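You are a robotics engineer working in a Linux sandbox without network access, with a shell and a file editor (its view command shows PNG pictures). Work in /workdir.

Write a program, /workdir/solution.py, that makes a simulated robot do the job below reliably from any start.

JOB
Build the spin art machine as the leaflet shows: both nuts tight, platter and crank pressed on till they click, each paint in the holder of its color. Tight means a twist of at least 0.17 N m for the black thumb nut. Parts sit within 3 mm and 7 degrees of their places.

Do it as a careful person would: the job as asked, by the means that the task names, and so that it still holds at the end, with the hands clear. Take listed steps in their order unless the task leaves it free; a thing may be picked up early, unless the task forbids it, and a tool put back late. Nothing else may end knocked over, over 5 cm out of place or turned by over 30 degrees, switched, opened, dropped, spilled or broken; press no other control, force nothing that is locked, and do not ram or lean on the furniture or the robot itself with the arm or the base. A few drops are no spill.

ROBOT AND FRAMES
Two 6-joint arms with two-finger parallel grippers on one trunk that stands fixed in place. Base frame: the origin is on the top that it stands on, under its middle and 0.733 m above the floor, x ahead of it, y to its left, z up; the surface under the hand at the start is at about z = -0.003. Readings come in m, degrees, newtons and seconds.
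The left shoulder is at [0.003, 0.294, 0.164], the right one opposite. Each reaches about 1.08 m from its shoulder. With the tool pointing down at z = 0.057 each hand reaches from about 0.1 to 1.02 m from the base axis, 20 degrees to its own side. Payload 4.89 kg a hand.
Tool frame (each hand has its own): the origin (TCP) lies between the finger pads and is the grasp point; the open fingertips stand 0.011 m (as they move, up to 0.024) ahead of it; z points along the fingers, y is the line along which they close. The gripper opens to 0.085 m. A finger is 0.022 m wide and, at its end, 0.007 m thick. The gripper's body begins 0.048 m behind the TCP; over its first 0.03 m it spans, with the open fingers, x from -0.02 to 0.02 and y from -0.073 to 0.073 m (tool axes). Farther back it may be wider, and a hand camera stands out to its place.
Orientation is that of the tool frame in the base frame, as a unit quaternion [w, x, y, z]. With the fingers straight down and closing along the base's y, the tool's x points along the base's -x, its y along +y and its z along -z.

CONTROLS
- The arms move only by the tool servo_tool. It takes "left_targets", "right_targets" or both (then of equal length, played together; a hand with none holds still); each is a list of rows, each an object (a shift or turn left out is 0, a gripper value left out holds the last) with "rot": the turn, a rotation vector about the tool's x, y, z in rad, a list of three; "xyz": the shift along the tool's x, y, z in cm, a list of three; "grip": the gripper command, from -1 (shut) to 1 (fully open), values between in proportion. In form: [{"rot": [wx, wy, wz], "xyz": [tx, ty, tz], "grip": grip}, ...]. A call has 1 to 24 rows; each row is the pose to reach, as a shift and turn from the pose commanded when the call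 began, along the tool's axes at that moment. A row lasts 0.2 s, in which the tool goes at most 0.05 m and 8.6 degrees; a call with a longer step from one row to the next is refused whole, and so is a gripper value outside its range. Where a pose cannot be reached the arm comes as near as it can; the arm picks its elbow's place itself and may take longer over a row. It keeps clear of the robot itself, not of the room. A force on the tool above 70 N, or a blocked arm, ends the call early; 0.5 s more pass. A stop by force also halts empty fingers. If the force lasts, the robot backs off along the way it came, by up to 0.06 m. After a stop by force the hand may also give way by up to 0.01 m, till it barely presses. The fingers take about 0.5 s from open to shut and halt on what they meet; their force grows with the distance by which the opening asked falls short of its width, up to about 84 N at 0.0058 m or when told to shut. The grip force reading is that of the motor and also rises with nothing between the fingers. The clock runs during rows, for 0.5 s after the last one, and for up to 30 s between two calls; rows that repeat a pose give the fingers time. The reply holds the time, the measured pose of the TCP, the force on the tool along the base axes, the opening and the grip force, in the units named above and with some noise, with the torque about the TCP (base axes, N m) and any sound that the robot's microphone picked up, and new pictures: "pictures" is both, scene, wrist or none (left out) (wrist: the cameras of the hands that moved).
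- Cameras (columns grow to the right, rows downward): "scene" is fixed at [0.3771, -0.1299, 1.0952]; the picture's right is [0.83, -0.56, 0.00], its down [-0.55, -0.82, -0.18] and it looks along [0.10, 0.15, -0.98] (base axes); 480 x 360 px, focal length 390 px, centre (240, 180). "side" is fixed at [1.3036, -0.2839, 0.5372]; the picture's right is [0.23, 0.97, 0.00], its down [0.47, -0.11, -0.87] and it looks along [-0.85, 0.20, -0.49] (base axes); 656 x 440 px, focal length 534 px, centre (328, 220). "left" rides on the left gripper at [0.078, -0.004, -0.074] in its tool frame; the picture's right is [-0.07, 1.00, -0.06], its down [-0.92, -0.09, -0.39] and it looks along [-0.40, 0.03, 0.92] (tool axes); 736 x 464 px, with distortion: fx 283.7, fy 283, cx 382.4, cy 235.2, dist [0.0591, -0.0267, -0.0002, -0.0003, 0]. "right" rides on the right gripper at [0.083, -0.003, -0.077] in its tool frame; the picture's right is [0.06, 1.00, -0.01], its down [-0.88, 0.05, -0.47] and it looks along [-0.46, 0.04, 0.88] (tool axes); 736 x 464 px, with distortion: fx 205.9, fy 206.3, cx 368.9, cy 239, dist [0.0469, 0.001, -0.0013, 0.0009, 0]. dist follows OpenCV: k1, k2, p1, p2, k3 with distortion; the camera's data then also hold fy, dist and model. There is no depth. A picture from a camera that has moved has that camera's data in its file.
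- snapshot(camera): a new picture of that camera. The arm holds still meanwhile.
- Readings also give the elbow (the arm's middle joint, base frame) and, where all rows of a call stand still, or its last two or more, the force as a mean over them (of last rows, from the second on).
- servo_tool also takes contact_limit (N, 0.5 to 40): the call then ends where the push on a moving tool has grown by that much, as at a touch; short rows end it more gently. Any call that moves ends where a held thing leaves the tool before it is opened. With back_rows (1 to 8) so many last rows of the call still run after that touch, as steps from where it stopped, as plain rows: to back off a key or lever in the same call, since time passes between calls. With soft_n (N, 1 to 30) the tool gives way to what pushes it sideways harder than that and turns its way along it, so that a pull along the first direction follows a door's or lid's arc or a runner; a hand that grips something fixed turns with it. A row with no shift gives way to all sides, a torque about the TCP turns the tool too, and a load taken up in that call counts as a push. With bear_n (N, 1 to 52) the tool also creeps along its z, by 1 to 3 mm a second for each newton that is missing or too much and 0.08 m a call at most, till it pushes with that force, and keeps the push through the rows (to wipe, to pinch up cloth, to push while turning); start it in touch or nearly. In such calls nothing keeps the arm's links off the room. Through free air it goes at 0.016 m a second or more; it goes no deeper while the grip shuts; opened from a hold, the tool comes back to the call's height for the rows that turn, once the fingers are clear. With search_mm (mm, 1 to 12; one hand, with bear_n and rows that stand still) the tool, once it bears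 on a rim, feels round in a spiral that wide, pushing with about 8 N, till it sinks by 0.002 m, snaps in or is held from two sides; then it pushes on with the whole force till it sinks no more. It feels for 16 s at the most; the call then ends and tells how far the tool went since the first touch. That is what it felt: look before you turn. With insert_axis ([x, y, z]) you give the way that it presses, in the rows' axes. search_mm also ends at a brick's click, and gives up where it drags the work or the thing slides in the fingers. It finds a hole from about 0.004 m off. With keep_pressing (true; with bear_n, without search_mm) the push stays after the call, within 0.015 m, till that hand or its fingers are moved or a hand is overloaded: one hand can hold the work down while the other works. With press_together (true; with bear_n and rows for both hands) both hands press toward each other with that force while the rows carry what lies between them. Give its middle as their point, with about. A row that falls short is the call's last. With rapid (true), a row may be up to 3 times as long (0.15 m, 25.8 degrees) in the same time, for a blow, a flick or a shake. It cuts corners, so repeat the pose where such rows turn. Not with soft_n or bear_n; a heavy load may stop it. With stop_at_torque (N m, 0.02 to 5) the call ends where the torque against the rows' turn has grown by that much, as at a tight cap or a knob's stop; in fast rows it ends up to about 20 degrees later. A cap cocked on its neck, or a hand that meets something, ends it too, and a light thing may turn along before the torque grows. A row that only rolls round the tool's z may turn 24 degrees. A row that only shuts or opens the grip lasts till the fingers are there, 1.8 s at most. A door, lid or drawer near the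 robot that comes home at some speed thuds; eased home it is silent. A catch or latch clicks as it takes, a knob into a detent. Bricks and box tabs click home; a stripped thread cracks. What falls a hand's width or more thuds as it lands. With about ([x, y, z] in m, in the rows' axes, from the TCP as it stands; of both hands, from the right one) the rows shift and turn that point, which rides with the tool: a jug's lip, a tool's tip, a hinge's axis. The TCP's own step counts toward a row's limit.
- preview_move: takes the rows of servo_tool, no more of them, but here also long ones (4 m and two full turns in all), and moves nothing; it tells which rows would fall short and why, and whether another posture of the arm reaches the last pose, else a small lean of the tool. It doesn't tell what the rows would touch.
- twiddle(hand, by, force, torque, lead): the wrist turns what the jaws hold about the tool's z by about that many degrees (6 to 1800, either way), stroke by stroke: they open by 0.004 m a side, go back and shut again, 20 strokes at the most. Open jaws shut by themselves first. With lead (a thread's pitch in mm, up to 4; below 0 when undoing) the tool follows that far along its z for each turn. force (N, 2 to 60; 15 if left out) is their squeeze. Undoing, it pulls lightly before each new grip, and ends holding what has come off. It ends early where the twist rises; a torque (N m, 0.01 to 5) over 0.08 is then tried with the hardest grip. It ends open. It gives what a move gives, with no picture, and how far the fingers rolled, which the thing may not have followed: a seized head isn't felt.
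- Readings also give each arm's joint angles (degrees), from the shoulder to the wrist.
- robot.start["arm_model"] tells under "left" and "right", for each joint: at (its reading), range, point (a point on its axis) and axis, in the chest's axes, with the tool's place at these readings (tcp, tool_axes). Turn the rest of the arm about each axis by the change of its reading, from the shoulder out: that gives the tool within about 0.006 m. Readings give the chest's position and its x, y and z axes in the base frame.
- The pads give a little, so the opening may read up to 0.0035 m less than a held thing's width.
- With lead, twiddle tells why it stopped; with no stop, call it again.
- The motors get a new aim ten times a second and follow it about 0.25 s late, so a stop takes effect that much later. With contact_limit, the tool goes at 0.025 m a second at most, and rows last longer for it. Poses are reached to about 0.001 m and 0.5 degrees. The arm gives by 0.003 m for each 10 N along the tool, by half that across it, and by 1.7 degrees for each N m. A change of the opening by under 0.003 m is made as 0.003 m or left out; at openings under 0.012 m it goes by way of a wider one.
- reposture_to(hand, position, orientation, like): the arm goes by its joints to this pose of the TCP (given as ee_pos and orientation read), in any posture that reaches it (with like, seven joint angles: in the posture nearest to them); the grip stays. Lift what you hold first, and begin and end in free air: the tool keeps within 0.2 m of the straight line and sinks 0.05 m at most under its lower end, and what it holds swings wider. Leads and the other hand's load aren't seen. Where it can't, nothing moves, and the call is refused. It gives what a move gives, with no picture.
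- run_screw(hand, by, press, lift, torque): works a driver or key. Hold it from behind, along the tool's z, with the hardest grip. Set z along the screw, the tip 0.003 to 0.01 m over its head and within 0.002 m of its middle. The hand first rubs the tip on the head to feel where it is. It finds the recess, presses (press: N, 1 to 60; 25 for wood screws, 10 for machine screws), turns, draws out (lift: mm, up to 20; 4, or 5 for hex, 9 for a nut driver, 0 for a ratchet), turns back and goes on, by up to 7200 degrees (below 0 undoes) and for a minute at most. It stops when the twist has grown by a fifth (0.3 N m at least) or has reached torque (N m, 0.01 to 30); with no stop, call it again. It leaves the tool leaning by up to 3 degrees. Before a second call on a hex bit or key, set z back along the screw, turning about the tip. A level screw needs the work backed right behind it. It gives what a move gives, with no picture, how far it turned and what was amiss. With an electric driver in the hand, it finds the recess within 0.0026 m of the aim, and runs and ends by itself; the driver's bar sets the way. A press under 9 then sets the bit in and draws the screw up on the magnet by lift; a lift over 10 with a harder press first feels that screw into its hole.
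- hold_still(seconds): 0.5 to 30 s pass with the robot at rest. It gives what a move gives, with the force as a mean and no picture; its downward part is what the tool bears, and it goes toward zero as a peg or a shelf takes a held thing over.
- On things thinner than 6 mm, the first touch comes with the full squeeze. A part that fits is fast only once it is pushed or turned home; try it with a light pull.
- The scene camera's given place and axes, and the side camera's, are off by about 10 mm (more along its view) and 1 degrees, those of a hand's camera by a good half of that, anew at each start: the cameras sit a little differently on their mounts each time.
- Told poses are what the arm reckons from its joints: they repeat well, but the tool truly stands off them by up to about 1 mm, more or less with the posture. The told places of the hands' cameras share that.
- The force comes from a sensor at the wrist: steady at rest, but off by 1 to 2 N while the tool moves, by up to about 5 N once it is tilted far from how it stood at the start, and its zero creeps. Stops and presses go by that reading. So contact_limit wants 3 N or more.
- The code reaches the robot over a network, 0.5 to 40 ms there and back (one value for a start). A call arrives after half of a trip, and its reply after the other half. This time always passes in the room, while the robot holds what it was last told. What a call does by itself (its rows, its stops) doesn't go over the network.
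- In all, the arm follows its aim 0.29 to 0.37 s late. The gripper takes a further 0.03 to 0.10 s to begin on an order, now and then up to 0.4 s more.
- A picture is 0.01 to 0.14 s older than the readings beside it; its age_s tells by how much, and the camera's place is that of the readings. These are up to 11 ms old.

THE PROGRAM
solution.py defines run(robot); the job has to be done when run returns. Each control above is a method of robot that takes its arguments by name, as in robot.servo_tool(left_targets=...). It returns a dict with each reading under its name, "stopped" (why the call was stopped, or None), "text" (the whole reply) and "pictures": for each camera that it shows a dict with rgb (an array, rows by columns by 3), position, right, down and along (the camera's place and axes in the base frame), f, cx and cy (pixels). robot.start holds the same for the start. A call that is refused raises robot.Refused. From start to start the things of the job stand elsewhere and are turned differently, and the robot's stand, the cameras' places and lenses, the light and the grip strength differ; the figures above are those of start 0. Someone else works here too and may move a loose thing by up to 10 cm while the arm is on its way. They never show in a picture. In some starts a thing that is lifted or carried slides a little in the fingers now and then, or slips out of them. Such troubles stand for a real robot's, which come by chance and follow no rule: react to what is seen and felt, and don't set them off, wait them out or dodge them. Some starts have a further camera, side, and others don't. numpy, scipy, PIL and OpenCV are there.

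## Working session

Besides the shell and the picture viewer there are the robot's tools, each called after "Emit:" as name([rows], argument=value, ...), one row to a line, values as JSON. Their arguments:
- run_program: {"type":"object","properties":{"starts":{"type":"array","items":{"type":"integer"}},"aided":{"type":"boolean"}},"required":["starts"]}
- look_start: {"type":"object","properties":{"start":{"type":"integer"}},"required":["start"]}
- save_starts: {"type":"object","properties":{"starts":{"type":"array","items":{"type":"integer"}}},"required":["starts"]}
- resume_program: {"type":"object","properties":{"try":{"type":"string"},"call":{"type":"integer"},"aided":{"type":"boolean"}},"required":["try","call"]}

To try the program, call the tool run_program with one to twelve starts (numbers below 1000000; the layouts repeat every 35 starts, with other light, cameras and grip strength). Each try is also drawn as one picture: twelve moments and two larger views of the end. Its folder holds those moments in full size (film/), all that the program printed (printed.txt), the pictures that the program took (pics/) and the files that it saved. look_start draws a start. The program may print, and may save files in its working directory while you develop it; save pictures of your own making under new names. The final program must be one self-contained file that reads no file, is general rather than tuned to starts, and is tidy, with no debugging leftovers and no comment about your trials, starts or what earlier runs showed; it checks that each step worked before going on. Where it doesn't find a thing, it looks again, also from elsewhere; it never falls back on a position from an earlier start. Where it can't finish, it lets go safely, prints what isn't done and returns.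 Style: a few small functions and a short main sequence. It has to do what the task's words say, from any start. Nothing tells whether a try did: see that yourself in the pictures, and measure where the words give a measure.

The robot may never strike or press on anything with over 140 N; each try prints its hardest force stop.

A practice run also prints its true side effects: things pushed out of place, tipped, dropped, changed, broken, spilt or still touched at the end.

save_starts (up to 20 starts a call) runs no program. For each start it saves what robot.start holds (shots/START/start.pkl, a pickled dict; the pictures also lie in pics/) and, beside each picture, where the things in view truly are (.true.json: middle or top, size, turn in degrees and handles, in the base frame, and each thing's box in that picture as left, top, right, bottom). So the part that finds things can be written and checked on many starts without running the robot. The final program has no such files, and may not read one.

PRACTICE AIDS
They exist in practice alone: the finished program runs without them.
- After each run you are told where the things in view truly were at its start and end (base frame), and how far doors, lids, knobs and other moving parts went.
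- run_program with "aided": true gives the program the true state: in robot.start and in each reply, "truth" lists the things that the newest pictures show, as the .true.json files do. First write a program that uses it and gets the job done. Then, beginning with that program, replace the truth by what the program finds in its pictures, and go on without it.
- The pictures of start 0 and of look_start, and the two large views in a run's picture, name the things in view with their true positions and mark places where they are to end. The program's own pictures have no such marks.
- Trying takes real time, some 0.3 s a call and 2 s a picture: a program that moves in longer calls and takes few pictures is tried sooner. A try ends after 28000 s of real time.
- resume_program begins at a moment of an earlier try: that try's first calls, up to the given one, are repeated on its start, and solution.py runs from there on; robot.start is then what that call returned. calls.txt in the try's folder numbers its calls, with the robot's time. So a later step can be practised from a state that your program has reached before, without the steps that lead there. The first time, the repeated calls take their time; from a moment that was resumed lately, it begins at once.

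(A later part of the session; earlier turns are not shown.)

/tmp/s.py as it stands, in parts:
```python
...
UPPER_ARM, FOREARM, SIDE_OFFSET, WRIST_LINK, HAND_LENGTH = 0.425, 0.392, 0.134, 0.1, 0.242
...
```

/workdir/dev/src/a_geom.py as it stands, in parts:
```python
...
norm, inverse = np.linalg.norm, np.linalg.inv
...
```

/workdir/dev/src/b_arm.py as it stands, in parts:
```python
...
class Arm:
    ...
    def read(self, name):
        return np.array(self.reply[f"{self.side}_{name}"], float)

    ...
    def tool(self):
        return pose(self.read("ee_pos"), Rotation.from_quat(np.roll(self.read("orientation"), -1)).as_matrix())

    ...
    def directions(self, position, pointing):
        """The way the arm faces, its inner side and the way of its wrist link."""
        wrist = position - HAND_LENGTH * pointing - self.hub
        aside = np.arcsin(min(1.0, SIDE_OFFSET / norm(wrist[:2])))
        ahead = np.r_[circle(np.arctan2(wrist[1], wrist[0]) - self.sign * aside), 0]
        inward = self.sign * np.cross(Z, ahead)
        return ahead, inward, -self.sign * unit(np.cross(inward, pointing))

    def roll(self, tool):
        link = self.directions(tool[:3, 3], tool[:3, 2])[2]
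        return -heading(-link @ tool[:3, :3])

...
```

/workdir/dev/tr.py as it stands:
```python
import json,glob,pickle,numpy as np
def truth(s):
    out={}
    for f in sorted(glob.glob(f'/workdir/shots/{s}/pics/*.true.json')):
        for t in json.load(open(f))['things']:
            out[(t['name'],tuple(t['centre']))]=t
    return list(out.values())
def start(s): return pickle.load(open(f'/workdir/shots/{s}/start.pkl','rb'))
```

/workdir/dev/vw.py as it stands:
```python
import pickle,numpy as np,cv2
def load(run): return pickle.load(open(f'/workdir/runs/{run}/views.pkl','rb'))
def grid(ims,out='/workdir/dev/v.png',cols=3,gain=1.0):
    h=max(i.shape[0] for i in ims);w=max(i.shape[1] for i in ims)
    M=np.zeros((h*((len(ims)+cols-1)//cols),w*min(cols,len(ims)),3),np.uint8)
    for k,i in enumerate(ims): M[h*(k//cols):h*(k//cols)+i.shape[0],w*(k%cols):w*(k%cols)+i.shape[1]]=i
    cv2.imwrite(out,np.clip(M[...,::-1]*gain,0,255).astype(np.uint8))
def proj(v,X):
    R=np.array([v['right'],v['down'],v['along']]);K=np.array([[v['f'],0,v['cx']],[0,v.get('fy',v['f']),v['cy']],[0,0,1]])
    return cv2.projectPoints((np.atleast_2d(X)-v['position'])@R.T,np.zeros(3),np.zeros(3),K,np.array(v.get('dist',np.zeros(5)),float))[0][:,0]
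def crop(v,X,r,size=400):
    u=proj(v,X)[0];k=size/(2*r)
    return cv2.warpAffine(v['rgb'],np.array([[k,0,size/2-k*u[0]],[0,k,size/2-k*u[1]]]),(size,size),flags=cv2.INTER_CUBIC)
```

```bash
cd /workdir/dev; cat src/c_vision.py; cat prelude.py
```

```text
# ---------------------------------------------------------------- seeing

CELL = 0.004
GROUND = np.stack(np.meshgrid(np.arange(-0.1, 1.1, CELL), np.arange(-0.75, 0.75, CELL), indexing="ij"), -1)
FREE = (0.01, 0.01, 0.01, 0.3, 0.3, 0.3)
LEVEL = (0.02, 0.02, 0.0005, 0.0, 0.0, 0.2)


def sample(image, pixels):
    pixels = np.asarray(pixels, np.float32)
    values = cv2.remap(image, pixels.reshape(len(pixels), -1, 2), None, cv2.INTER_LINEAR)
    return values.reshape(pixels.shape[:-1] + image.shape[2:])


def grown(mask, pixels):
    return cv2.dilate(mask.astype(np.uint8), cv2.getStructuringElement(cv2.MORPH_ELLIPSE, (2 * pixels + 1,) * 2)) > 0


class View:
    """A picture of a hand camera. The arm's mount corrects the camera's told place."""

    def __init__(self, picture, arm, tool, gap):
        axes = np.c_[picture["right"], picture["down"], picture["along"]]
        self.arm, self.told = arm, pose(picture["position"], Rotation.from_matrix(axes).as_matrix())
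        self.focal = np.array([picture["f"], picture.get("fy", picture["f"])])
        self.centre, self.lens = np.array([picture["cx"], picture["cy"]]), picture.get("dist", np.zeros(5))
        self.rgb, self.hand = picture["rgb"], hand_model(tool, gap)
        self.clear = np.zeros(self.rgb.shape[:2], np.uint8)
        self.mask_hand()

    @property
    @lru_cache(4)
    def image(self):
        return cv2.GaussianBlur(self.rgb.astype(np.float32), (0, 0), 0.7)

    def mask_hand(self):
        fingers = self.silhouette(replace(self.hand, shape=self.hand.shape[:-3]))
        self.clear[3:-3, 3:-3] = ~grown(fingers, 7)[3:-3, 3:-3]

    @property
    def eye(self):
        return apply(self.told, self.arm.mount[:3])

    def project(self, points):
        local = apply(inverse(self.told @ nudge(self.arm.mount)), points)
        depth = np.maximum(local[..., 2], 0.005)
        x, y = local[..., 0] / depth, local[..., 1] / depth
        k1, k2, p1, p2, k3 = self.lens
        square = np.minimum(x * x + y * y, 1.2 * norm(self.centre / self.focal) ** 2)
        gain = 1 + square * (k1 + square * (k2 + square * k3)) + 2 * (p1 * y + p2 * x)
        return np.stack([x * gain + p2 * square, y * gain + p1 * square], -1) * self.focal + self.centre

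    def silhouette(self, body):
        mask = 0 * self.clear
        for piece in body.shape:
            points = body.to_world(surface((piece,), np.inf))
            points = points[apply(inverse(self.told), points)[:, 2] > 0.005]
            if len(points):
                cv2.fillConvexPoly(mask, cv2.convexHull((16 * self.project(points)).astype(np.int32)), 1, shift=4)
        return mask > 0

    def without(self, bodies):
        """The same picture with these bodies masked out."""
        view = copy(self)
        view.clear = self.clear * ~grown(sum(map(self.silhouette, bodies), 0 * self.clear), 3)
        return view

    def shows(self, points):
        return sample(self.clear, self.project(points)) > 0


def ground_map(views, images, z):
    """The images seen from above at the heights z, as a mean over the views; NaN where none shows."""
    points = at_height(GROUND, z)
    total = sum(sample(np.dstack([image * view.clear, view.clear]), view.project(points))
                for view, image in zip(views, images))
    return total[..., 0] / np.where(total[..., 1] > 0.5, total[..., 1], np.nan)


def scan(views, feature, body, near, yaws, least=0.2):
    """Slides and turns a flat body from the origin to where the feature steps up most across its outline."""
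    plate, images = body.shape[0], [feature(view) for view in views]
    rings = [body.to_world(at_height(replace(plate, r=by).outline()[0][::2], plate.z1)) for by in (-22, -9, 7, 18)]
    levels, level = np.unique(np.round(np.array(rings)[..., 2], 2), return_inverse=True)
    maps = np.array([ground_map(views, images, z) for z in levels])
    places = GROUND[norm(GROUND - near[:2], axis=-1) < 0.22][::2]
    scores = []
    for yaw in yaws:
        cells = np.rint((places[:, None, None] + apply(turn(Z, yaw), rings)[..., :2] - GROUND[0, 0]) / CELL)
        i, j = np.moveaxis(cells.astype(int).clip(0, np.array(GROUND.shape[:2]) - 1), -1, 0)
        values = maps[level.reshape(4, -1), i, j]
        scores.append(np.nan_to_num(np.tanh(4 * (values[:, :2] - values[:, 2:]))).mean((1, 2)))
    yaw, place = np.unravel_index(np.argmax(scores), np.shape(scores))
    if np.max(scores) < least:
        raise Trouble(f"the {body.name} is not in sight")
    return body.at(shift(*places[place]) @ turn(Z, yaws[yaw]) @ body.frame)


def visible_edges(view, body, most=2000):
    """The body's edge points that are in sight, with their pixels and the edges' normals there."""
    points, along = (values[::1 + len(values) // most] for values in body.edges(view.eye))
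    world = body.to_world(points)
    pixels = view.project(world)
    normals = unit(view.project(body.to_world(points + 0.3 * along)) - pixels)[:, ::-1] * (1, -1)
    seen = view.shows(world) & ~body.hides(world, view.eye)
    return points[seen], pixels[seen], normals[seen]


def find_edges(view, body, reach):
    """For each edge point in sight: the point, the nearest clear edge in the picture, its normal and its strength."""
    points, pixels, normals = visible_edges(view, body)
    if not len(points):
        return points, pixels, normals, np.zeros(0)
    steps = np.arange(-reach - 1, reach + 1.1, 0.5)
    colours = np.sqrt(sample(view.image, pixels[:, None] + normals[:, None] * steps[:, None]) + 10)
    slope, steps = norm(colours[:, 2:] - colours[:, :-2], axis=-1), steps[2:-2]
    before, at, after = slope[:, :-2], slope[:, 1:-1], slope[:, 2:]
    peaks = at * (at > before) * (at >= after)
    best = np.arange(len(points)), (peaks * np.exp(-1.4 * (steps / reach) ** 2)).argmax(1)
    offsets = steps[best[1]] + (0.25 * (before - after) / np.minimum(before - 2 * at + after, -1e-6))[best].clip(-1, 1)
    strength = ramp(peaks[best] - 1.5 * slope.min(1), 0.1, 0.55)
    return points, pixels + normals * offsets[:, None], normals, strength


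def misses(body, views, edges):
    return np.concatenate([((view.project(body.to_world(points)) - pixels) * normals).sum(1)
                           for view, (points, pixels, normals, _) in zip(views, edges)])


def improve(errors, guess, weights, tolerance):
    """One robust Gauss-Newton step, with a unit pull of each unknown toward zero."""
    now = errors(guess)
    slopes = np.array([(errors(guess + 1e-3 * e) - now) / 1e-3 for e in np.eye(len(guess))]).T
    step = 0 * guess
    for _ in range(6):
        trusted = slopes.T * weights / (1 + ((now + slopes @ step) / tolerance) ** 2)
        step = -np.linalg.solve(trusted @ slopes + np.eye(len(guess)), trusted @ now + guess)
    return guess + step


def fit(body, views, reaches=(5, 4, 3, 2, 2), slack=FREE, about=None):
    """Moves the body onto its edges. The slack says how far its pose may go, then its scale and the camera's mount."""
    arm, slack = views[0].arm, np.r_[slack, np.zeros(13 - len(slack))]
    mount, spread, about = arm.mount, np.diag(slack)[:, slack > 0], body.frame if about is None else about

    def varied(unknowns):
        change = spread @ unknowns
        arm.mount = mount + change[7:]
        frame = about @ nudge(change[:6]) @ inverse(about) @ body.frame
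        return replace(body, frame=frame, scale=body.scale * (1 + change[6]))

    guess = np.zeros(spread.shape[1])
    for reach in reaches:
        edges = [find_edges(view, varied(guess), reach) for view in views]
        weights = np.concatenate([edge[3] for edge in edges])
        guess = improve(lambda unknowns: misses(varied(unknowns), views, edges), guess, weights, reach / 4)
    return varied(guess)


def support(body, views):
    """The share of the body's edges that the pictures show."""
    shares = []
    for view in views:
        edges = find_edges(view, body, 2)
        shares.append(edges[3] @ np.exp(-misses(body, [view], [edges]) ** 2) / (len(edges[3]) + 3))
    return np.mean(shares)


def ramp(values, low, high):
    return ((values - low) / (high - low)).clip(0, 1)


@dataclass(frozen=True)
class Colour:
    """A hue with its tolerance, and ramps of saturation and of brightness against the grey board."""
    hue: float
    tolerance: float
    saturation: tuple
    brightness: tuple = (0.1, 0.3)

    def __call__(self, view):
        balanced = (view.image / view.arm.grey * (0.94, 0.97, 1.04)).astype(np.float32)
        hue, saturation, brightness = cv2.split(cv2.cvtColor(balanced, cv2.COLOR_RGB2HSV))
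        likeness = ramp(abs(wrap(hue - self.hue)), self.tolerance, self.tolerance / 2)
        return likeness * ramp(saturation, *self.saturation) * ramp(brightness, *self.brightness)


def edge_maps(view, blur):
    """How clear an edge runs across each of eight directions, at each pixel."""
    dy, dx = np.gradient(np.sqrt(view.image + 10), axis=(0, 1))
    xx, xy, yy = (dx * dx).sum(2), (dx * dy).sum(2), (dy * dy).sum(2)
    maps = np.array([c * c * xx + 2 * c * s * xy + s * s * yy for c, s in circle(np.arange(8) * np.pi / 8).tolist()])
    maps = (maps / (maps.max(0) + 1e-6)) ** 3 * ramp(np.sqrt(maps.max(0)), 0.12, 0.7) * view.clear
    return np.array([cv2.GaussianBlur(m - 0.5 * maps.mean(0), (0, 0), blur) for m in maps])


def colouring(body, views, tints):
    """The mean tint within the body's outline and round it, and the share of the body that is in sight."""
    plain = replace(body, shape=tuple(p for p in body.shape if not p.coloured))
    inside, outside, in_sight = [[0]], [[0]], [[0]]
    for view, tint in zip(views, tints):
        shown = view.silhouette(body)
        inside.append(tint[shown & ~view.silhouette(plain) & (view.clear > 0)])
        outside.append(tint[grown(shown, 7) & ~grown(shown, 1) & (view.clear > 0)])
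        in_sight.append(view.clear[shown])
    return [np.concatenate(values).mean() for values in (inside, outside, in_sight)]


def presence(body, views, colour):
    """Near 1 where the body has its edges and its colour."""
    return support(body, views) * ramp(colouring(body, views, map(colour, views))[0], 0, 0.4)


def rating(body, views, tints):
    """Near 1 where the body is in full sight with its edges and its colour, and that colour ends with it."""
    inside, outside, in_sight = colouring(body, views, tints)
    stands_out = ramp(inside, 0, 0.62) * ramp(inside - outside, 0, 0.25) * (1 - 0.3 * outside)
    return support(body, views) * stands_out * ramp(in_sight, 0.1, 0.6)


def patches(views, tints, z, size, allowed):
    """Where the colour stands out from its surroundings, the clearest place first."""
    seen = np.nan_to_num(ground_map(views, tints, z))
    contrast = cv2.GaussianBlur(seen, (0, 0), 0.25 * size / CELL) - cv2.GaussianBlur(seen, (0, 0), 0.6 * size / CELL)
    peaks = (contrast >= cv2.dilate(contrast, np.ones((9, 9)))) & (contrast > 0.03) & allowed
    return at_height(GROUND, z)[peaks][np.argsort(-contrast[peaks])]


class Finder:
    """Finds how a part lies at a spot: level first, then turned any way, each tried at all places near the spot."""

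    def __init__(self, body, colour, spot, levels, views, ground):
        self.body, self.spot, self.views, self.ground = body, spot, views, ground
        offsets = np.arange(-20, 21, 2) * MM
        places = np.array(list(itertools.product(offsets, offsets, levels - spot[2])))
        self.places = places[norm(places[:, :2], axis=1) <= offsets[-1]]
        self.afloat = abs(self.clearance(spot + self.places)) > 0.003
        self.tints = [colour(view) * view.clear for view in views]
        self.cues = [np.r_[edge_maps(view, view.focal[0] * MM / norm(view.eye - spot)), [tint]]
                     for view, tint in zip(views, self.tints)]

    def probe(self, view, cues, points, layers):
        """The mean of the cues at these points, for each of the places."""
        pixels = view.project(points[:, None] + MM * np.eye(4, 3)).transpose(2, 0, 1)
        pixels[..., :3] = (pixels[..., :3] - pixels[..., 3:]) / MM
        columns, rows = (np.float32(pixels) @ np.float32(at_height(self.places, 1).T) + 0.5).astype(np.int32)
        rows += np.int32(np.reshape(layers, (-1, 1)) * cues.shape[1])
        return cues.take(rows * cues.shape[2] + columns, mode="clip").sum(0) / (len(points) + 3)

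    def clearance(self, points):
        return np.min([solid.distance(points) for solid in self.ground], 0)

    def place(self, rotation, score=0.0):
        """The best match of the part turned this way."""
        body = self.body.at(rotation)
        body = body.at(pose(self.spot - np.r_[body.middle[:2], body.points()[:, 2].min()]) @ rotation)
        core = replace(body, shape=tuple(replace(p, r=p.r - 2, teeth=0, bore=0) for p in body.shape if p.coloured))
        core = core.points(12)
        for view, cues in zip(self.views, self.cues):
            points, _, normals = visible_edges(view, body, most=120)
            layers = np.rint(np.arctan2(normals[:, 1], normals[:, 0]) * 8 / np.pi).astype(int) % 8
            score = score + self.probe(view, cues, body.to_world(points), layers)
            score = score + 0.2 * self.probe(view, cues, core[::1 + len(core) // 25], 8)
        return score.max(), body.at(pose(self.places[score.argmax()]) @ body.frame)

    def rate(self, body):
        resting = np.interp(self.clearance(body.points()).min() / MM, (-12, -3, 5, 15), (0.3, 1, 1, 0.7))
        return rating(body, self.views, self.tints) * resting

    def polish(self, body, slack):
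        body = fit(body, self.views, (4, 3, 3, 2, 2), slack)
        if self.body.shape[0].teeth:
            spun = [body.at(body.frame @ turn(Z, yaw)) for yaw in range(0, 180, 2)]
            body = fit(max(spun, key=lambda b: support(b, self.views[:2])), self.views, (3, 2, 2), slack)
        return self.rate(body), body

    def level(self, flip):
        matches = [self.place(turn(Z, yaw) @ turn(X, flip), -1.0 * self.afloat) for yaw in range(0, 360, 15)]
        return self.polish(top(matches)[0][1], LEVEL)

    def any_way(self, level, effort):
        random = np.random.default_rng(effort)
        families = [[turn(apply(turn(Z, yaw), X), 5) @ level.frame for yaw in range(0, 360, 30)]]
        families += [[turn(Z, yaw) @ turn(X, tip) for yaw in range(0, 360, 15)]
                     for tip in (15, 90, -90, 115, -115, 135, 152)[:7 if effort else 3]]
        families += [[pose(rotation=r) for r in Rotation.random(60, random).as_matrix()] for _ in range(3 * effort)]
        leaders = []
        for turns in families:
            matches = top([self.place(rotation) for rotation in turns], 3)
            for spread in (0.25, 0.18, 0.1) if effort else ():
                turns = [body.frame @ nudge(np.r_[0, 0, 0, random.normal(0, spread, 3)]) for _, body in matches * 4]
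                matches = top(matches + [self.place(rotation) for rotation in turns], 3)
            leaders.append(matches[0])
        best = top([self.polish(body, FREE) for _, body in top(leaders, 5 if effort else 2)])[0]
        for jolt in random.normal(0, [0.001] * 3 + [0.12] * 3, (5 * effort, 6)):
            jolted = best[1].at(turned_about(best[1].frame, nudge(jolt), best[1].middle))
            best = top([best, self.polish(jolted, FREE)])[0]
        return best

    def best(self, effort):
        level = top([self.level(flip) for flip in (0, 180)[:1 + effort]])[0]
        if level[0] > 0.55:
            return level
        other = self.any_way(level[1], effort)
        log('   up %.2f any %.2f t%.0f' % (level[0], other[0], tilt(other[1].frame)))  #D
        return level if level[0] + 0.4 * max(0, level[0] - 0.2) > other[0] else other
import pickle, time, base64, traceback
DEV = dict(robot=None, n=0, t=0, calls=0, truth={})
def log(*a, view=None, bodies=(), save=None):
    tag = ''
    if view is not None:
        DEV['n'] += 1; tag = ' [o%03d]' % DEV['n']; k = 1.5
        im = cv2.resize(np.clip(view.image * 1.4, 0, 255).astype('u1'), None, fx=k, fy=k, interpolation=cv2.INTER_CUBIC)
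        for b in bodies:
            for u in (visible_edges(view, b)[1] + .5) * k - .5: cv2.circle(im, (int(u[0] * 4), int(u[1] * 4)), 4, (255, 0, 255) if 'purple' not in b.name else (0, 255, 0), -1, shift=2)
        cv2.imwrite('o%03d.jpg' % DEV['n'], im[..., ::-1])
    if save:
        b, todo = save; pk = lambda o: (o.frame.tolist(), float(o.scale))
        st = dict(todo=todo, base=pk(b.base), board=pk(b.board), leaflet=pk(b.leaflet), leaflet_home=pk(b.leaflet_home), seats=b.seats, loose={k: pk(v) for k, v in b.loose.items()}, fitted={k: pk(v) for k, v in b.fitted.items()}, arms=[(x.mount.tolist(), x.grey.tolist(), x.rest.tolist()) for x in b.arms])
        open('state%d.txt' % DEV['calls'], 'w').write(repr(st))
        if todo[0] == STOP: raise SystemExit
    with open('log.txt', 'a') as f: f.write('%4d %4.0f %s%s\n' % (DEV['calls'], DEV['t'], ' '.join(map(str, a)), tag))
class Spy:
    def __init__(s, r): s.r = r
    def __getattr__(s, k):
        f = getattr(s.r, k)
        if k in ('start', 'Refused'): return f
        def g(**kw):
            q = f(**kw); DEV['calls'] += 1; DEV['t'] = q.get('time_s') or DEV['t']
            if k == 'snapshot':
                a = [a for a in DEV['bench'].arms if a.side == kw['camera']][0]
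                open('shots.txt', 'a').write(repr((DEV['calls'], a.tool.tolist(), a.gap, a.load and (a.load.name, a.load.frame.tolist()), DEV['bench'].base.frame.tolist())) + '\n')
            for l in q['text'].split('\n'):
                if 'out of reach' in l or 'hardest press' in l and l != DEV.get('press'): log('    TEXT', l)
                if 'hardest press' in l: DEV['press'] = l
            if DEV['calls'] > 900: raise SystemExit
            if q.get('heard'): log('    heard', q['heard'])
            for t in q.get('truth') or []:
                if not any(w in t['name'] for w in 'gear nut guard crank platter dropper base leaflet board'.split()): continue
                key = (t['name'], tuple(t['centre']), t.get('tilt'), t.get('yaw'))
                if key not in DEV['truth']:
                    DEV['truth'][key] = 1; log('        T', *key)
            return q
        return g
def hook(robot, b, todo):
    DEV['bench'] = b
    for a in b.arms: a.robot = Spy(robot)
    for (x, y), names in ONLY.items():
        if norm(np.array(robot.start['left_ee_pos'][:2]) - (x, y)) < 1e-3:
            persist(b, Bench.get_to_know); todo[:] = []
            for name in names:
                arm, _ = persist(b, pick, name); set_down(b, arm)
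    if STATE:
        st = STATE; todo[:] = st['todo']; b.seats = st['seats']
        for k in 'base', 'board', 'leaflet', 'leaflet_home': setattr(b, k, replace(getattr(b, k), frame=np.array(st[k][0]), scale=st[k][1]))
        if st['leaflet'] == st['leaflet_home']: b.leaflet = b.leaflet_home
        for k in 'loose', 'fitted': setattr(b, k, {n: Body(n, PARTS[n].shape, np.array(v[0]), v[1]) for n, v in st[k].items()})
        for a, v in zip(b.arms, st['arms']): a.mount, a.grey, a.rest = map(np.array, v)
```

```bash
cd /workdir/dev; cat reh.py; cat rv.py; cat o0 o1 | head -220; pgrep -af reh.py
```

```text
# kinematic rehearsal: python reh.py layouts [v]
exec(open('off.py').read())
import os,inspect as insp,traceback
def state(n):
    for d in sorted(glob.glob('/workdir/runs/*_start*'),reverse=True):
        if int(d.split('start')[1])%35==n:
            f=sorted(glob.glob(d+'/state*.txt'),key=lambda f:int(f.split('state')[1][:-4]))
            if f:
                st=eval(open(f[0]).read())
                if len(st['loose'])==12: return st
    if os.path.exists('cal/bench%d.pkl'%n):
        base,board,leaf,loose,_=pickle.load(open('cal/bench%d.pkl'%n,'rb'));pk=lambda o:(o.frame,o.scale)
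        return dict(base=pk(base),board=pk(board),leaflet=pk(leaf),loose={k:pk(v) for k,v in loose.items()})
class Fake:
    class Refused(Exception): pass
    def __init__(s,n): s.start=tr.start(n);s.q=dict(s.start,stopped=None,text='');s.t=0;s.notes=[];s.B=None
    def put(s,side,p): s.q[side+'_ee_pos']=p[:3,3].copy();s.q[side+'_orientation']=np.roll(Rotation.from_matrix(p[:3,:3]).as_quat(),1)
    def servo_tool(s,**k):
        side=[x for x in('left','right') if x+'_targets' in k][0];a=[a for a in s.B.arms if a.side==side][0];t0=a.tool;rows=k[side+'_targets'];s.t+=.2*len(rows)+.5
        fs=[f.function for f in insp.stack(0)][2:];fs=[f for f in fs if f not in('follow','move','persist','assemble','run','<module>','place','go','send','<lambda>','rehearse')]
        if 'grip' in rows[-1]:
            g=(rows[-1]['grip']+1)/2*WIDE;f=0
            if fs[:2]==['set_gap','pick']: g=[x for x in insp.stack(0) if x.function=='pick'][0].frame.f_locals['width'];f=50
            if fs[:2]==['set_gap','slide_leaflet']: g,f=.003,50
            s.q[side+'_finger_gap'],s.q[side+'_gripper_force']=g,f
        o=[x for x in s.B.arms if x is not a][0];ol=o.links(o.tool);W={}
        for r in rows[::-1][::2][::-1]:
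            p=t0@nudge(np.r_[np.array(r.get('xyz',[0,0,0]))/100,r.get('rot',[0,0,0])]);L=a.links(p)
            if L is None: W['REACH']=(0,0);continue
            H=hand_model(p,a.gap).points(14);Pn=np.r_[L,H];R=np.r_[LINK_RADII-.004*(np.arange(96)<16),np.zeros(len(H))]
            for b in s.B.things()+s.B.ground()+[Body('trunk',TRUNK),hand_model(o.tool,o.gap)]:
                if b.name=='leaflet' and fs[0] in('slide_leaflet','release','set_gap') and 'slide_leaflet' in fs: continue
                if b.name not in('leaflet','trunk','hand') and 'travel' not in fs and 'spin' not in fs: d=b.distance(L)-LINK_RADII
                elif not replace(b,margin=.008).intrusion(Pn,R): continue
                else: d=b.distance(Pn)-R
                if d.min()<(.006 if b.name in('leaflet','trunk','hand') else .001): W[b.name]=min(W.get(b.name,(9,0)),(round(d.min()/MM),int(min(6,d.argmin()//16))))
            if ol is not None:
                d=(norm(Pn[::3,None]-ol[::2],axis=2)-R[::3,None]-LINK_RADII[::2]).min()
                if d<.015: W['arm']=min(W.get('arm',(99,0)),(round(d/MM),0))
        if W: s.notes.append('%s %s %s %s'%(s.step,side[0],'<'.join(fs),W))
        s.put(side,p);s.q['stopped']='touch' if fs[0]=='hold_base' and 'contact_limit' in k else None;s.q['heard']='snap' if 'bear_n' in k else None
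        return dict(s.q)
    def twiddle(s,**k): s.t+=150;return dict(s.q,stopped='torque asked')
class V0:
    def __init__(s,a): s.arm=a
Arm.look=lambda a:V0(a);fit=lambda b,*a,**k:b;presence=lambda *a:1;check_load=lambda v:None;Bench.track_base=lambda b,v:True
V0.without=lambda s,b:s
def _seek(b,name,*a): b.loose[name]=b.true
_loc=Bench.locate
def locate(b,name):
    o=b.loose[name]
    if 3<tilt(o.frame)<31 and b.moved.get(name): o=levelled(o);o=o.at(shift(z=b.board.position[2]-o.position[2])@o.frame)
    b.true=o;b.moved[name]=1;return _loc(b,name)
Bench.moved={};Bench.seek=_seek;Bench.locate=locate;Bench.find_leaflet=lambda b,v:b.choose_rests()
_touch=touch
def touch(b,a,t): _touch(b,a,t);return BRIDGE_TOP+NUT[0].z1
def rehearse(n,verbose):
    global hook,log,scan,fit_base,support,print
    st=state(n)
    if not st: return
    F=Fake(n);Bench.moved={};F.step='survey';out=[];t0=time.time()
    def log(*a,**k):
        l=' '.join(map(str,a))
        if l.startswith('====='): F.step=a[1].replace(' ','')[:7]
        c=__import__('re').search(r'cost (-?[\d.]+|inf)',l);lim=dict(inspect=32,grasp=36,set=26,slide=0,make=0,reach=22,hold=8).get(l.split()[0],99)
        if c and (float(c[1])>lim or verbose) or 'TROUBLE' in l: F.notes.append(F.step+' '+l)
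    def know(B):
        B.look_from_above()
        for k in 'base','board','leaflet': setattr(B,k,replace(getattr(B,k),frame=np.array(st[k][0]),scale=st[k][1]))
        B.choose_rests();B.leaflet_home=B.leaflet
        for a in B.arms: B.calibrate(a,[])
        B.look_over_ends(B.base.point(y=-20)+0.04*unit(B.base.position))
        B.loose={m:Body(m,PARTS[m].shape,np.array(v[0]),v[1]) for m,v in st['loose'].items()}
    def hook(r,B,todo):
        F.B=B;B.leaflet=replace(B.leaflet,frame=np.array(st['leaflet'][0]));B.base=B.base.at(np.array(st['base'][0]));know(B)
    fit_base=lambda b,*a:b;support=lambda *a:1;import builtins;print=lambda *a:out.append(a[0])
    try: run(F)
    except Exception: out.append(traceback.format_exc()[-300:])
    print=builtins.print;print('##',n,out[-1],'%.0f s robot, %.0f cpu'%(F.t,time.time()-t0));seen=set()
    for l in F.notes:
        if l[:25] not in seen or verbose: seen.add(l[:25]);print('  ',' '.join(l.replace("'",'').split())[:170],flush=True)
    sys.stdout.flush()
if __name__=='__main__':
    for n in eval(sys.argv[1]): rehearse(n,len(sys.argv)>2)
from off import *
import json,os
def rdir(run,n): return '/workdir/runs/%03d_start%d/'%(run,n)
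def cam(j): return pose(j['position'],Rotation.from_matrix(np.c_[j['right'],j['down'],j['along']]).as_matrix())
def rbench(run,n,call):
    d=rdir(run,n);k=max(c for c in [int(f[5:-4]) for f in os.listdir(d) if f.startswith('state')] if c<=call)
    class R: start=tr.start(n%35)
    b=Bench(R);st=eval(open(d+'state%d.txt'%k).read())
    b.seats=st['seats']
    for k in 'base','board','leaflet','leaflet_home': setattr(b,k,replace(getattr(b,k),frame=np.array(st[k][0]),scale=st[k][1]))
    for k in 'loose','fitted': setattr(b,k,{m:Body(m,PARTS[m].shape,np.array(v[0]),v[1]) for m,v in st[k].items()})
    for a,v in zip(b.arms,st['arms']):
        a.cam=inverse(a.tool)@cam(json.load(open(d+'pics/000_%s.json'%a.side)))
        a.mount,a.grey,a.rest=map(np.array,v)
    b.dir=d
    b.shots={}
    b.pic=dict(zip([int(l.split()[0]) for l in open(d+'calls.txt') if 'snapshot' in l],sorted([f[:-4] for f in os.listdir(d+'pics') if f.endswith('png') and f[:4]!='000_'],key=lambda f:int(f.split('_')[0]))))
    if os.path.exists(d+'shots.txt'): b.shots={q[0]:q[1:] for q in map(eval,open(d+'shots.txt'))}
    return b
def rview(b,call,gap=WIDE):
    f=b.pic[call];a=[a for a in b.arms if a.side in f][0]
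    j=json.load(open(b.dir+'pics/'+f+'.json'));j['rgb']=cv2.imread(b.dir+'pics/'+f+'.png')[...,::-1].copy()
    tool=cam(j)@inverse(a.cam)
    if call in b.shots: tool,gap=np.array(b.shots[call][0]),b.shots[call][1]
    v=View(j,a,tool,gap);v.rgb=j['rgb'];v.tool=tool;v.gap=gap;return v
## 0 The spin art machine is built. 1151 s robot, 56 cpu
## 2 The spin art machine is built. 1243 s robot, 46 cpu
   bluepai TROUBLE the blue paint cannot be held right
## 4 The spin art machine is built. 1068 s robot, 31 cpu
   crank r set_down {leaflet: (5, 1)}
   crank r set_gap<release<set_down {leaflet: (5, 1)}
   crank r release<set_down {REACH: (0, 0)}
## 6 The spin art machine is built. 1108 s robot, 30 cpu
## 8 The spin art machine is built. 1080 s robot, 28 cpu
## 10 The spin art machine is built. 1078 s robot, 26 cpu
## 12 The spin art machine is built. 1055 s robot, 28 cpu
   secondn l pick {leaflet: (5, 1)}
   secondn l set_gap<pick {leaflet: (5, 1)}
## 14 The spin art machine is built. 1148 s robot, 50 cpu
   firstnu make room cost 2.6
   firstnu slide leaflet left cost 13.6 [ 0. 0.2 -1. 0.3] by [0.01 0.01 0. ] 6
   firstnu l travel<slide_leaflet<make_room<pick {REACH: (0, 0)}
## 16 The spin art machine is built. 1066 s robot, 27 cpu
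## 22 The spin art machine is built. 1071 s robot, 49 cpu
   crank l release<set_down {REACH: (0, 0)}
   crank l travel<park<inspect<locate<locate<pick {leaflet: (6, 4)}
   platter l travel<pick {leaflet: (-9, 1)}
   platter l pick {leaflet: (4, 1)}
   platter l travel<hover<insert {leaflet: (-1, 1)}
   redpain l pick {leaflet: (3, 1)}
   redpain l set_gap<pick {leaflet: (3, 1)}
   yellowp l travel<pick {leaflet: (-9, 1)}
   yellowp l pick {leaflet: (3, 1)}
   yellowp l set_gap<pick {leaflet: (3, 1)}
   yellowp l travel<hover<insert {leaflet: (-7, 1)}
## 28 The spin art machine is built. 1138 s robot, 30 cpu
## 30 Not done: crank, platter, red paint, yellow paint, blue paint. 908 s robot, 165 cpu
   firstnu r touch<touch<tighten {leaflet: (6, 1)}
   firstnu r tighten {leaflet: (5, 1)}
   crank grasp crank at [ 0.8408 -0.3547 0.0111] tilt 91 right cost 75.8 pitch 62 tooltilt 29 gripz 10 crowd 0.5 leaf 70
   crank make room cost 99.4
   crank slide leaflet right cost 43.6 [-0.77 0.21 -0.64 0.22] by [ 0.08 -0.08 0. ] 6
   crank TROUBLE the leaflet is out of reach
## 1 The spin art machine is built. 1157 s robot, 47 cpu
   orangeg grasp orange gear at [ 0.707 -0.4578 0.0041] tilt 0 right cost 63.1 pitch 12 tooltilt 12 gripz 28 crowd 0.0 leaf 67
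   orangeg make room cost 8.5
   orangeg slide leaflet left cost 13.7 [ 0. 0.2 -1. 0.3] by [0.03 0.08 0. ] 0
   bluepai slide leaflet left cost 14.3 [ 0. 0.2 -1. 0.3] by [-0.03 -0.08 -0. ] 0
## 3 The spin art machine is built. 1258 s robot, 51 cpu
   purpleg make room cost 4.8
   purpleg slide leaflet left cost 13.7 [ 0. 0.2 -1. 0.3] by [-0.02 0.03 0. ] 6
   firstnu make room cost 1.2
   firstnu slide leaflet left cost 13.8 [-0.17 0.2 -0.98 0.3 ] by [ 0.02 -0.03 0. ] 12
## 5 The spin art machine is built. 1095 s robot, 52 cpu
   orangeg l pick {REACH: (0, 0)}
   platter l travel<inspect<locate<locate<pick {REACH: (0, 0)}
## 7 The spin art machine is built. 1063 s robot, 26 cpu
## 9 The spin art machine is built. 1154 s robot, 45 cpu
   secondn grasp second nut at [0.727 0.3783 0.0101] tilt 0 left cost 42.4 pitch 45 tooltilt 45 gripz 2.5 crowd 0.0 leaf 35
   secondn make room cost 5.0
   secondn slide leaflet right cost 13.7 [ 0. -0.2 -1. 0.3] by [ 0. -0.05 0. ] 0
   secondn r travel<park<inspect<refind_leaflet<slide_leaflet<make_room<pick {REACH: (0, 0)}
   bluepai slide leaflet right cost 13.9 [ 0. -0.2 -1. 0.3] by [-0. 0.05 0. ] 0
   bluepai r travel<slide_leaflet<restore_leaflet {REACH: (0, 0)}
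## 11 The spin art machine is built. 1200 s robot, 43 cpu
   purpleg grasp purple gear at [ 0.6513 -0.4218 0.0096] tilt 0 right cost 37.4 pitch 35 tooltilt 35 gripz 28 crowd 0.0 leaf 35
   purpleg make room cost 4.5
   purpleg slide leaflet left cost 12.7 [-1. 0.22 -0. 0.2 ] by [0.02 0.04 0. ] 0
   purpleg l travel<slide_leaflet<make_room<pick {REACH: (0, 0)}
   bluepai slide leaflet left cost 12.9 [-1. 0.22 -0. 0.2 ] by [-0.02 -0.04 0. ] 0
## 13 The spin art machine is built. 1230 s robot, 42 cpu
   yellowp TROUBLE the yellow paint cannot be held right
## 15 The spin art machine is built. 1165 s robot, 60 cpu
   bridge make room cost 2.2
   bridge slide leaflet right cost 13.9 [ 0.17 -0.2 -0.98 0.3 ] by [0.01 0.02 0. ] 0
   bridge r travel<park<inspect<refind_leaflet<slide_leaflet<make_room<pick {REACH: (0, 0)}
   secondn make room cost 1.5
   secondn slide leaflet left cost 13.9 [ 0. 0.2 -1. 0.3] by [-0. -0.03 -0. ] 0
   crank r travel<pick {leaflet: (2, 1)}
   crank r pick {leaflet: (6, 1)}
   crank r set_gap<pick {leaflet: (6, 1)}
   crank r travel<set_down {leaflet: (6, 1)}
## 19 The spin art machine is built. 1093 s robot, 49 cpu
   firstnu r travel<hold_base<tighten {arm: (5, 0)}
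   firstnu r travel<tighten {arm: (5, 0)}
   crank grasp crank at [ 0.7532 -0.4011 0.0098] tilt 93 left cost 36.2 pitch 90 tooltilt 36 gripz 16.6 crowd 0.0 leaf 0
## 21 The spin art machine is built. 1103 s robot, 27 cpu
## 23 The spin art machine is built. 1157 s robot, 43 cpu
   crank grasp crank at [ 0.7151 -0.152 0.011 ] tilt 90 right cost 39.3 pitch 110 tooltilt 20 gripz 15 crowd 0.0 leaf 11
   crank make room cost 4.2
   crank slide leaflet left cost 13.8 [ 0. 0.2 -1. 0.3] by [0. 0. 0.] 6
## 31 The spin art machine is built. 1058 s robot, 27 cpu
```

```bash
cd /workdir/dev; pkill -f reh.py; cat off.py; python - <<'E'
s=open('reh.py').read()
s=s.replace("if L is None: W['REACH']=(0,0);continue","if L is None: W['REACH']=why(a,p);continue")
s=s.replace("class Fake:","""def why(self,tool):
    ahead, inward, link = self.directions(tool[:3, 3], tool[:3, 2])
    wrist, offset = tool[:3, 3] - HAND_LENGTH * tool[:3, 2] - self.hub, SIDE_OFFSET * inward
    end = wrist - WRIST_LINK * link - offset
    span = norm(end)
    return 'span %.3f wr %.2f in %.2f roll %.0f at %s'%(span,norm(wrist[:2]),inward@tool[:3,2],self.roll(tool),tool[:3,3].round(2))
class Fake:""")
s=s.replace("[:170]","[:200]")
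open('reh.py','w').write(s)
E
bash rh "[9,11,5,4,22,14]"
```

```text
import glob,time,pickle,sys
from vw import load,grid
import tr
DBG=[];log=lambda *a,**k:DBG.append(" ".join(map(str,a)))
for f in sorted(glob.glob('/workdir/dev/src/*.py')): exec(compile(open(f).read(),f,'exec'))
RUNS={int(r.split('start')[1]):r.split('/')[-1] for r in glob.glob('/workdir/runs/009_*')+glob.glob('/workdir/runs/010_*')}
def data(n):
    class R: start=tr.start(n)
    D,T=load(RUNS[n]);arms={s:Arm(R,s) for s in('left','right')};V=[]
    try:
        for s,m in pickle.load(open('/workdir/dev/cal/%d.pkl'%n,'rb'))['mount'].items(): arms[s].mount=m*USECAL
    except FileNotFoundError: pass
    for d in D:
        if d['side']!='scene':
            v=View(d,arms[d['side']],d['tool'],d['gap']);v.tag=d['tag'];v.rgb=d['rgb'];v.tool=d['tool'];V.append(v)
    return V,T,arms
USECAL=1
def draw(v,bodies,at=None,r=None,size=300,gain=1.4):
    if at is None: k=1;o=np.zeros(2);sz=(736,464)
    else:
        r=r*v.focal[0]/norm(v.eye-at);k=size/2/r;o=size/2-k*v.project(np.array(at));sz=(size,size)
    im=cv2.warpAffine(np.clip(v.rgb*gain,0,255).astype('u1'),np.array([[k,0,o[0]],[0,k,o[1]]]),sz,flags=cv2.INTER_CUBIC)
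    for b in bodies:
        W=b.to_world(b.edges(v.eye)[0]);W=W[~b.hides(W,v.eye)]
        for u in v.project(W)*k+o: cv2.circle(im,(int(u[0]*4),int(u[1]*4)),4,(255,0,255) if 'purple' not in b.name and 'red' not in b.name else (0,255,0),-1,shift=2)
    return im
def setup(n):
    V,T,arms=data(n);C=pickle.load(open('/workdir/dev/cal/%d.pkl'%n,'rb'));g=lambda k:[t for t in T if k in t['name']][0]
    base=Body('base',BASE,*C['base']['left']);z=base.point(z=-15.7)[2]
    board=Body('board',BOARD,pose([*g('board')['centre'][:2],z])@turn(Z,g('board')['yaw']))
    for a in arms.values():
        pts=board.to_world(at_height(np.random.RandomState(0).uniform(-1,1,(400,2))*(400,150),0))
        a.grey=np.median(np.concatenate([sample(v.image,v.project(pts))[v.without([base]).shows(pts)] for v in V if v.arm is a and v.tag in('high','survey')]),0)
    return V,T,arms,base,board,C
## 9 The spin art machine is built. 1154 s robot, 46 cpu
   secondn grasp second nut at [0.727 0.3783 0.0101] tilt 0 left cost 42.4 pitch 45 tooltilt 45 gripz 2.5 crowd 0.0 leaf 35
   secondn make room cost 5.0
   secondn slide leaflet right cost 13.7 [ 0. -0.2 -1. 0.3] by [ 0. -0.05 0. ] 0
   secondn r travel<park<inspect<refind_leaflet<slide_leaflet<make_room<pick {REACH: span 0.456 wr 0.19 in 0.08 roll -34 at [ 0.27 -0.29 0.41]}
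   bluepai slide leaflet right cost 13.9 [ 0. -0.2 -1. 0.3] by [-0. 0.05 0. ] 0
   bluepai r travel<slide_leaflet<restore_leaflet {REACH: span 0.354 wr 0.19 in -0.11 roll -53 at [ 0.22 -0.22 0.34]}
## 5 The spin art machine is built. 1095 s robot, 50 cpu
   orangeg l pick {REACH: span 0.813 wr 0.91 in 0.07 roll 9 at [ 0.78 -0.28 0.09]}
   platter l travel<inspect<locate<locate<pick {REACH: span 0.325 wr 0.18 in -0.26 roll -0 at [0.17 0.28 0.27]}
## 22 The spin art machine is built. 1071 s robot, 50 cpu
   crank l release<set_down {REACH: span 0.655 wr 0.76 in -0.86 roll 118 at [ 0.49 -0.26 0.06]}
   crank l travel<park<inspect<locate<locate<pick {leaflet: (6, 4)}
   platter l travel<pick {leaflet: (-9, 1)}
   platter l pick {leaflet: (4, 1)}
   platter l travel<hover<insert {leaflet: (-1, 1)}
   redpain l pick {leaflet: (3, 1)}
   redpain l set_gap<pick {leaflet: (3, 1)}
   yellowp l travel<pick {leaflet: (-9, 1)}
   yellowp l pick {leaflet: (3, 1)}
   yellowp l set_gap<pick {leaflet: (3, 1)}
   yellowp l travel<hover<insert {leaflet: (-7, 1)}
## 11 The spin art machine is built. 1200 s robot, 45 cpu
   purpleg grasp purple gear at [ 0.6513 -0.4218 0.0096] tilt 0 right cost 37.4 pitch 35 tooltilt 35 gripz 28 crowd 0.0 leaf 35
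   purpleg make room cost 4.5
   purpleg slide leaflet left cost 12.7 [-1. 0.22 -0. 0.2 ] by [0.02 0.04 0. ] 0
   purpleg l travel<slide_leaflet<make_room<pick {REACH: span 0.307 wr 0.42 in 0.93 roll -53 at [ 0.41 -0.02 0.15]}
   bluepai slide leaflet left cost 12.9 [-1. 0.22 -0. 0.2 ] by [-0.02 -0.04 0. ] 0
## 4 The spin art machine is built. 1068 s robot, 32 cpu
   crank r set_down {leaflet: (5, 1)}
   crank r set_gap<release<set_down {leaflet: (5, 1)}
   crank r release<set_down {REACH: span 0.366 wr 0.47 in -0.85 roll -120 at [ 0.55 -0.27 0.06]}
## 14 The spin art machine is built. 1148 s robot, 51 cpu
   firstnu make room cost 2.6
   firstnu slide leaflet left cost 13.6 [ 0. 0.2 -1. 0.3] by [0.01 0.01 0. ] 6
   firstnu l travel<slide_leaflet<make_room<pick {REACH: span 0.459 wr 0.18 in -0.10 roll 2 at [0.22 0.27 0.41]}
```

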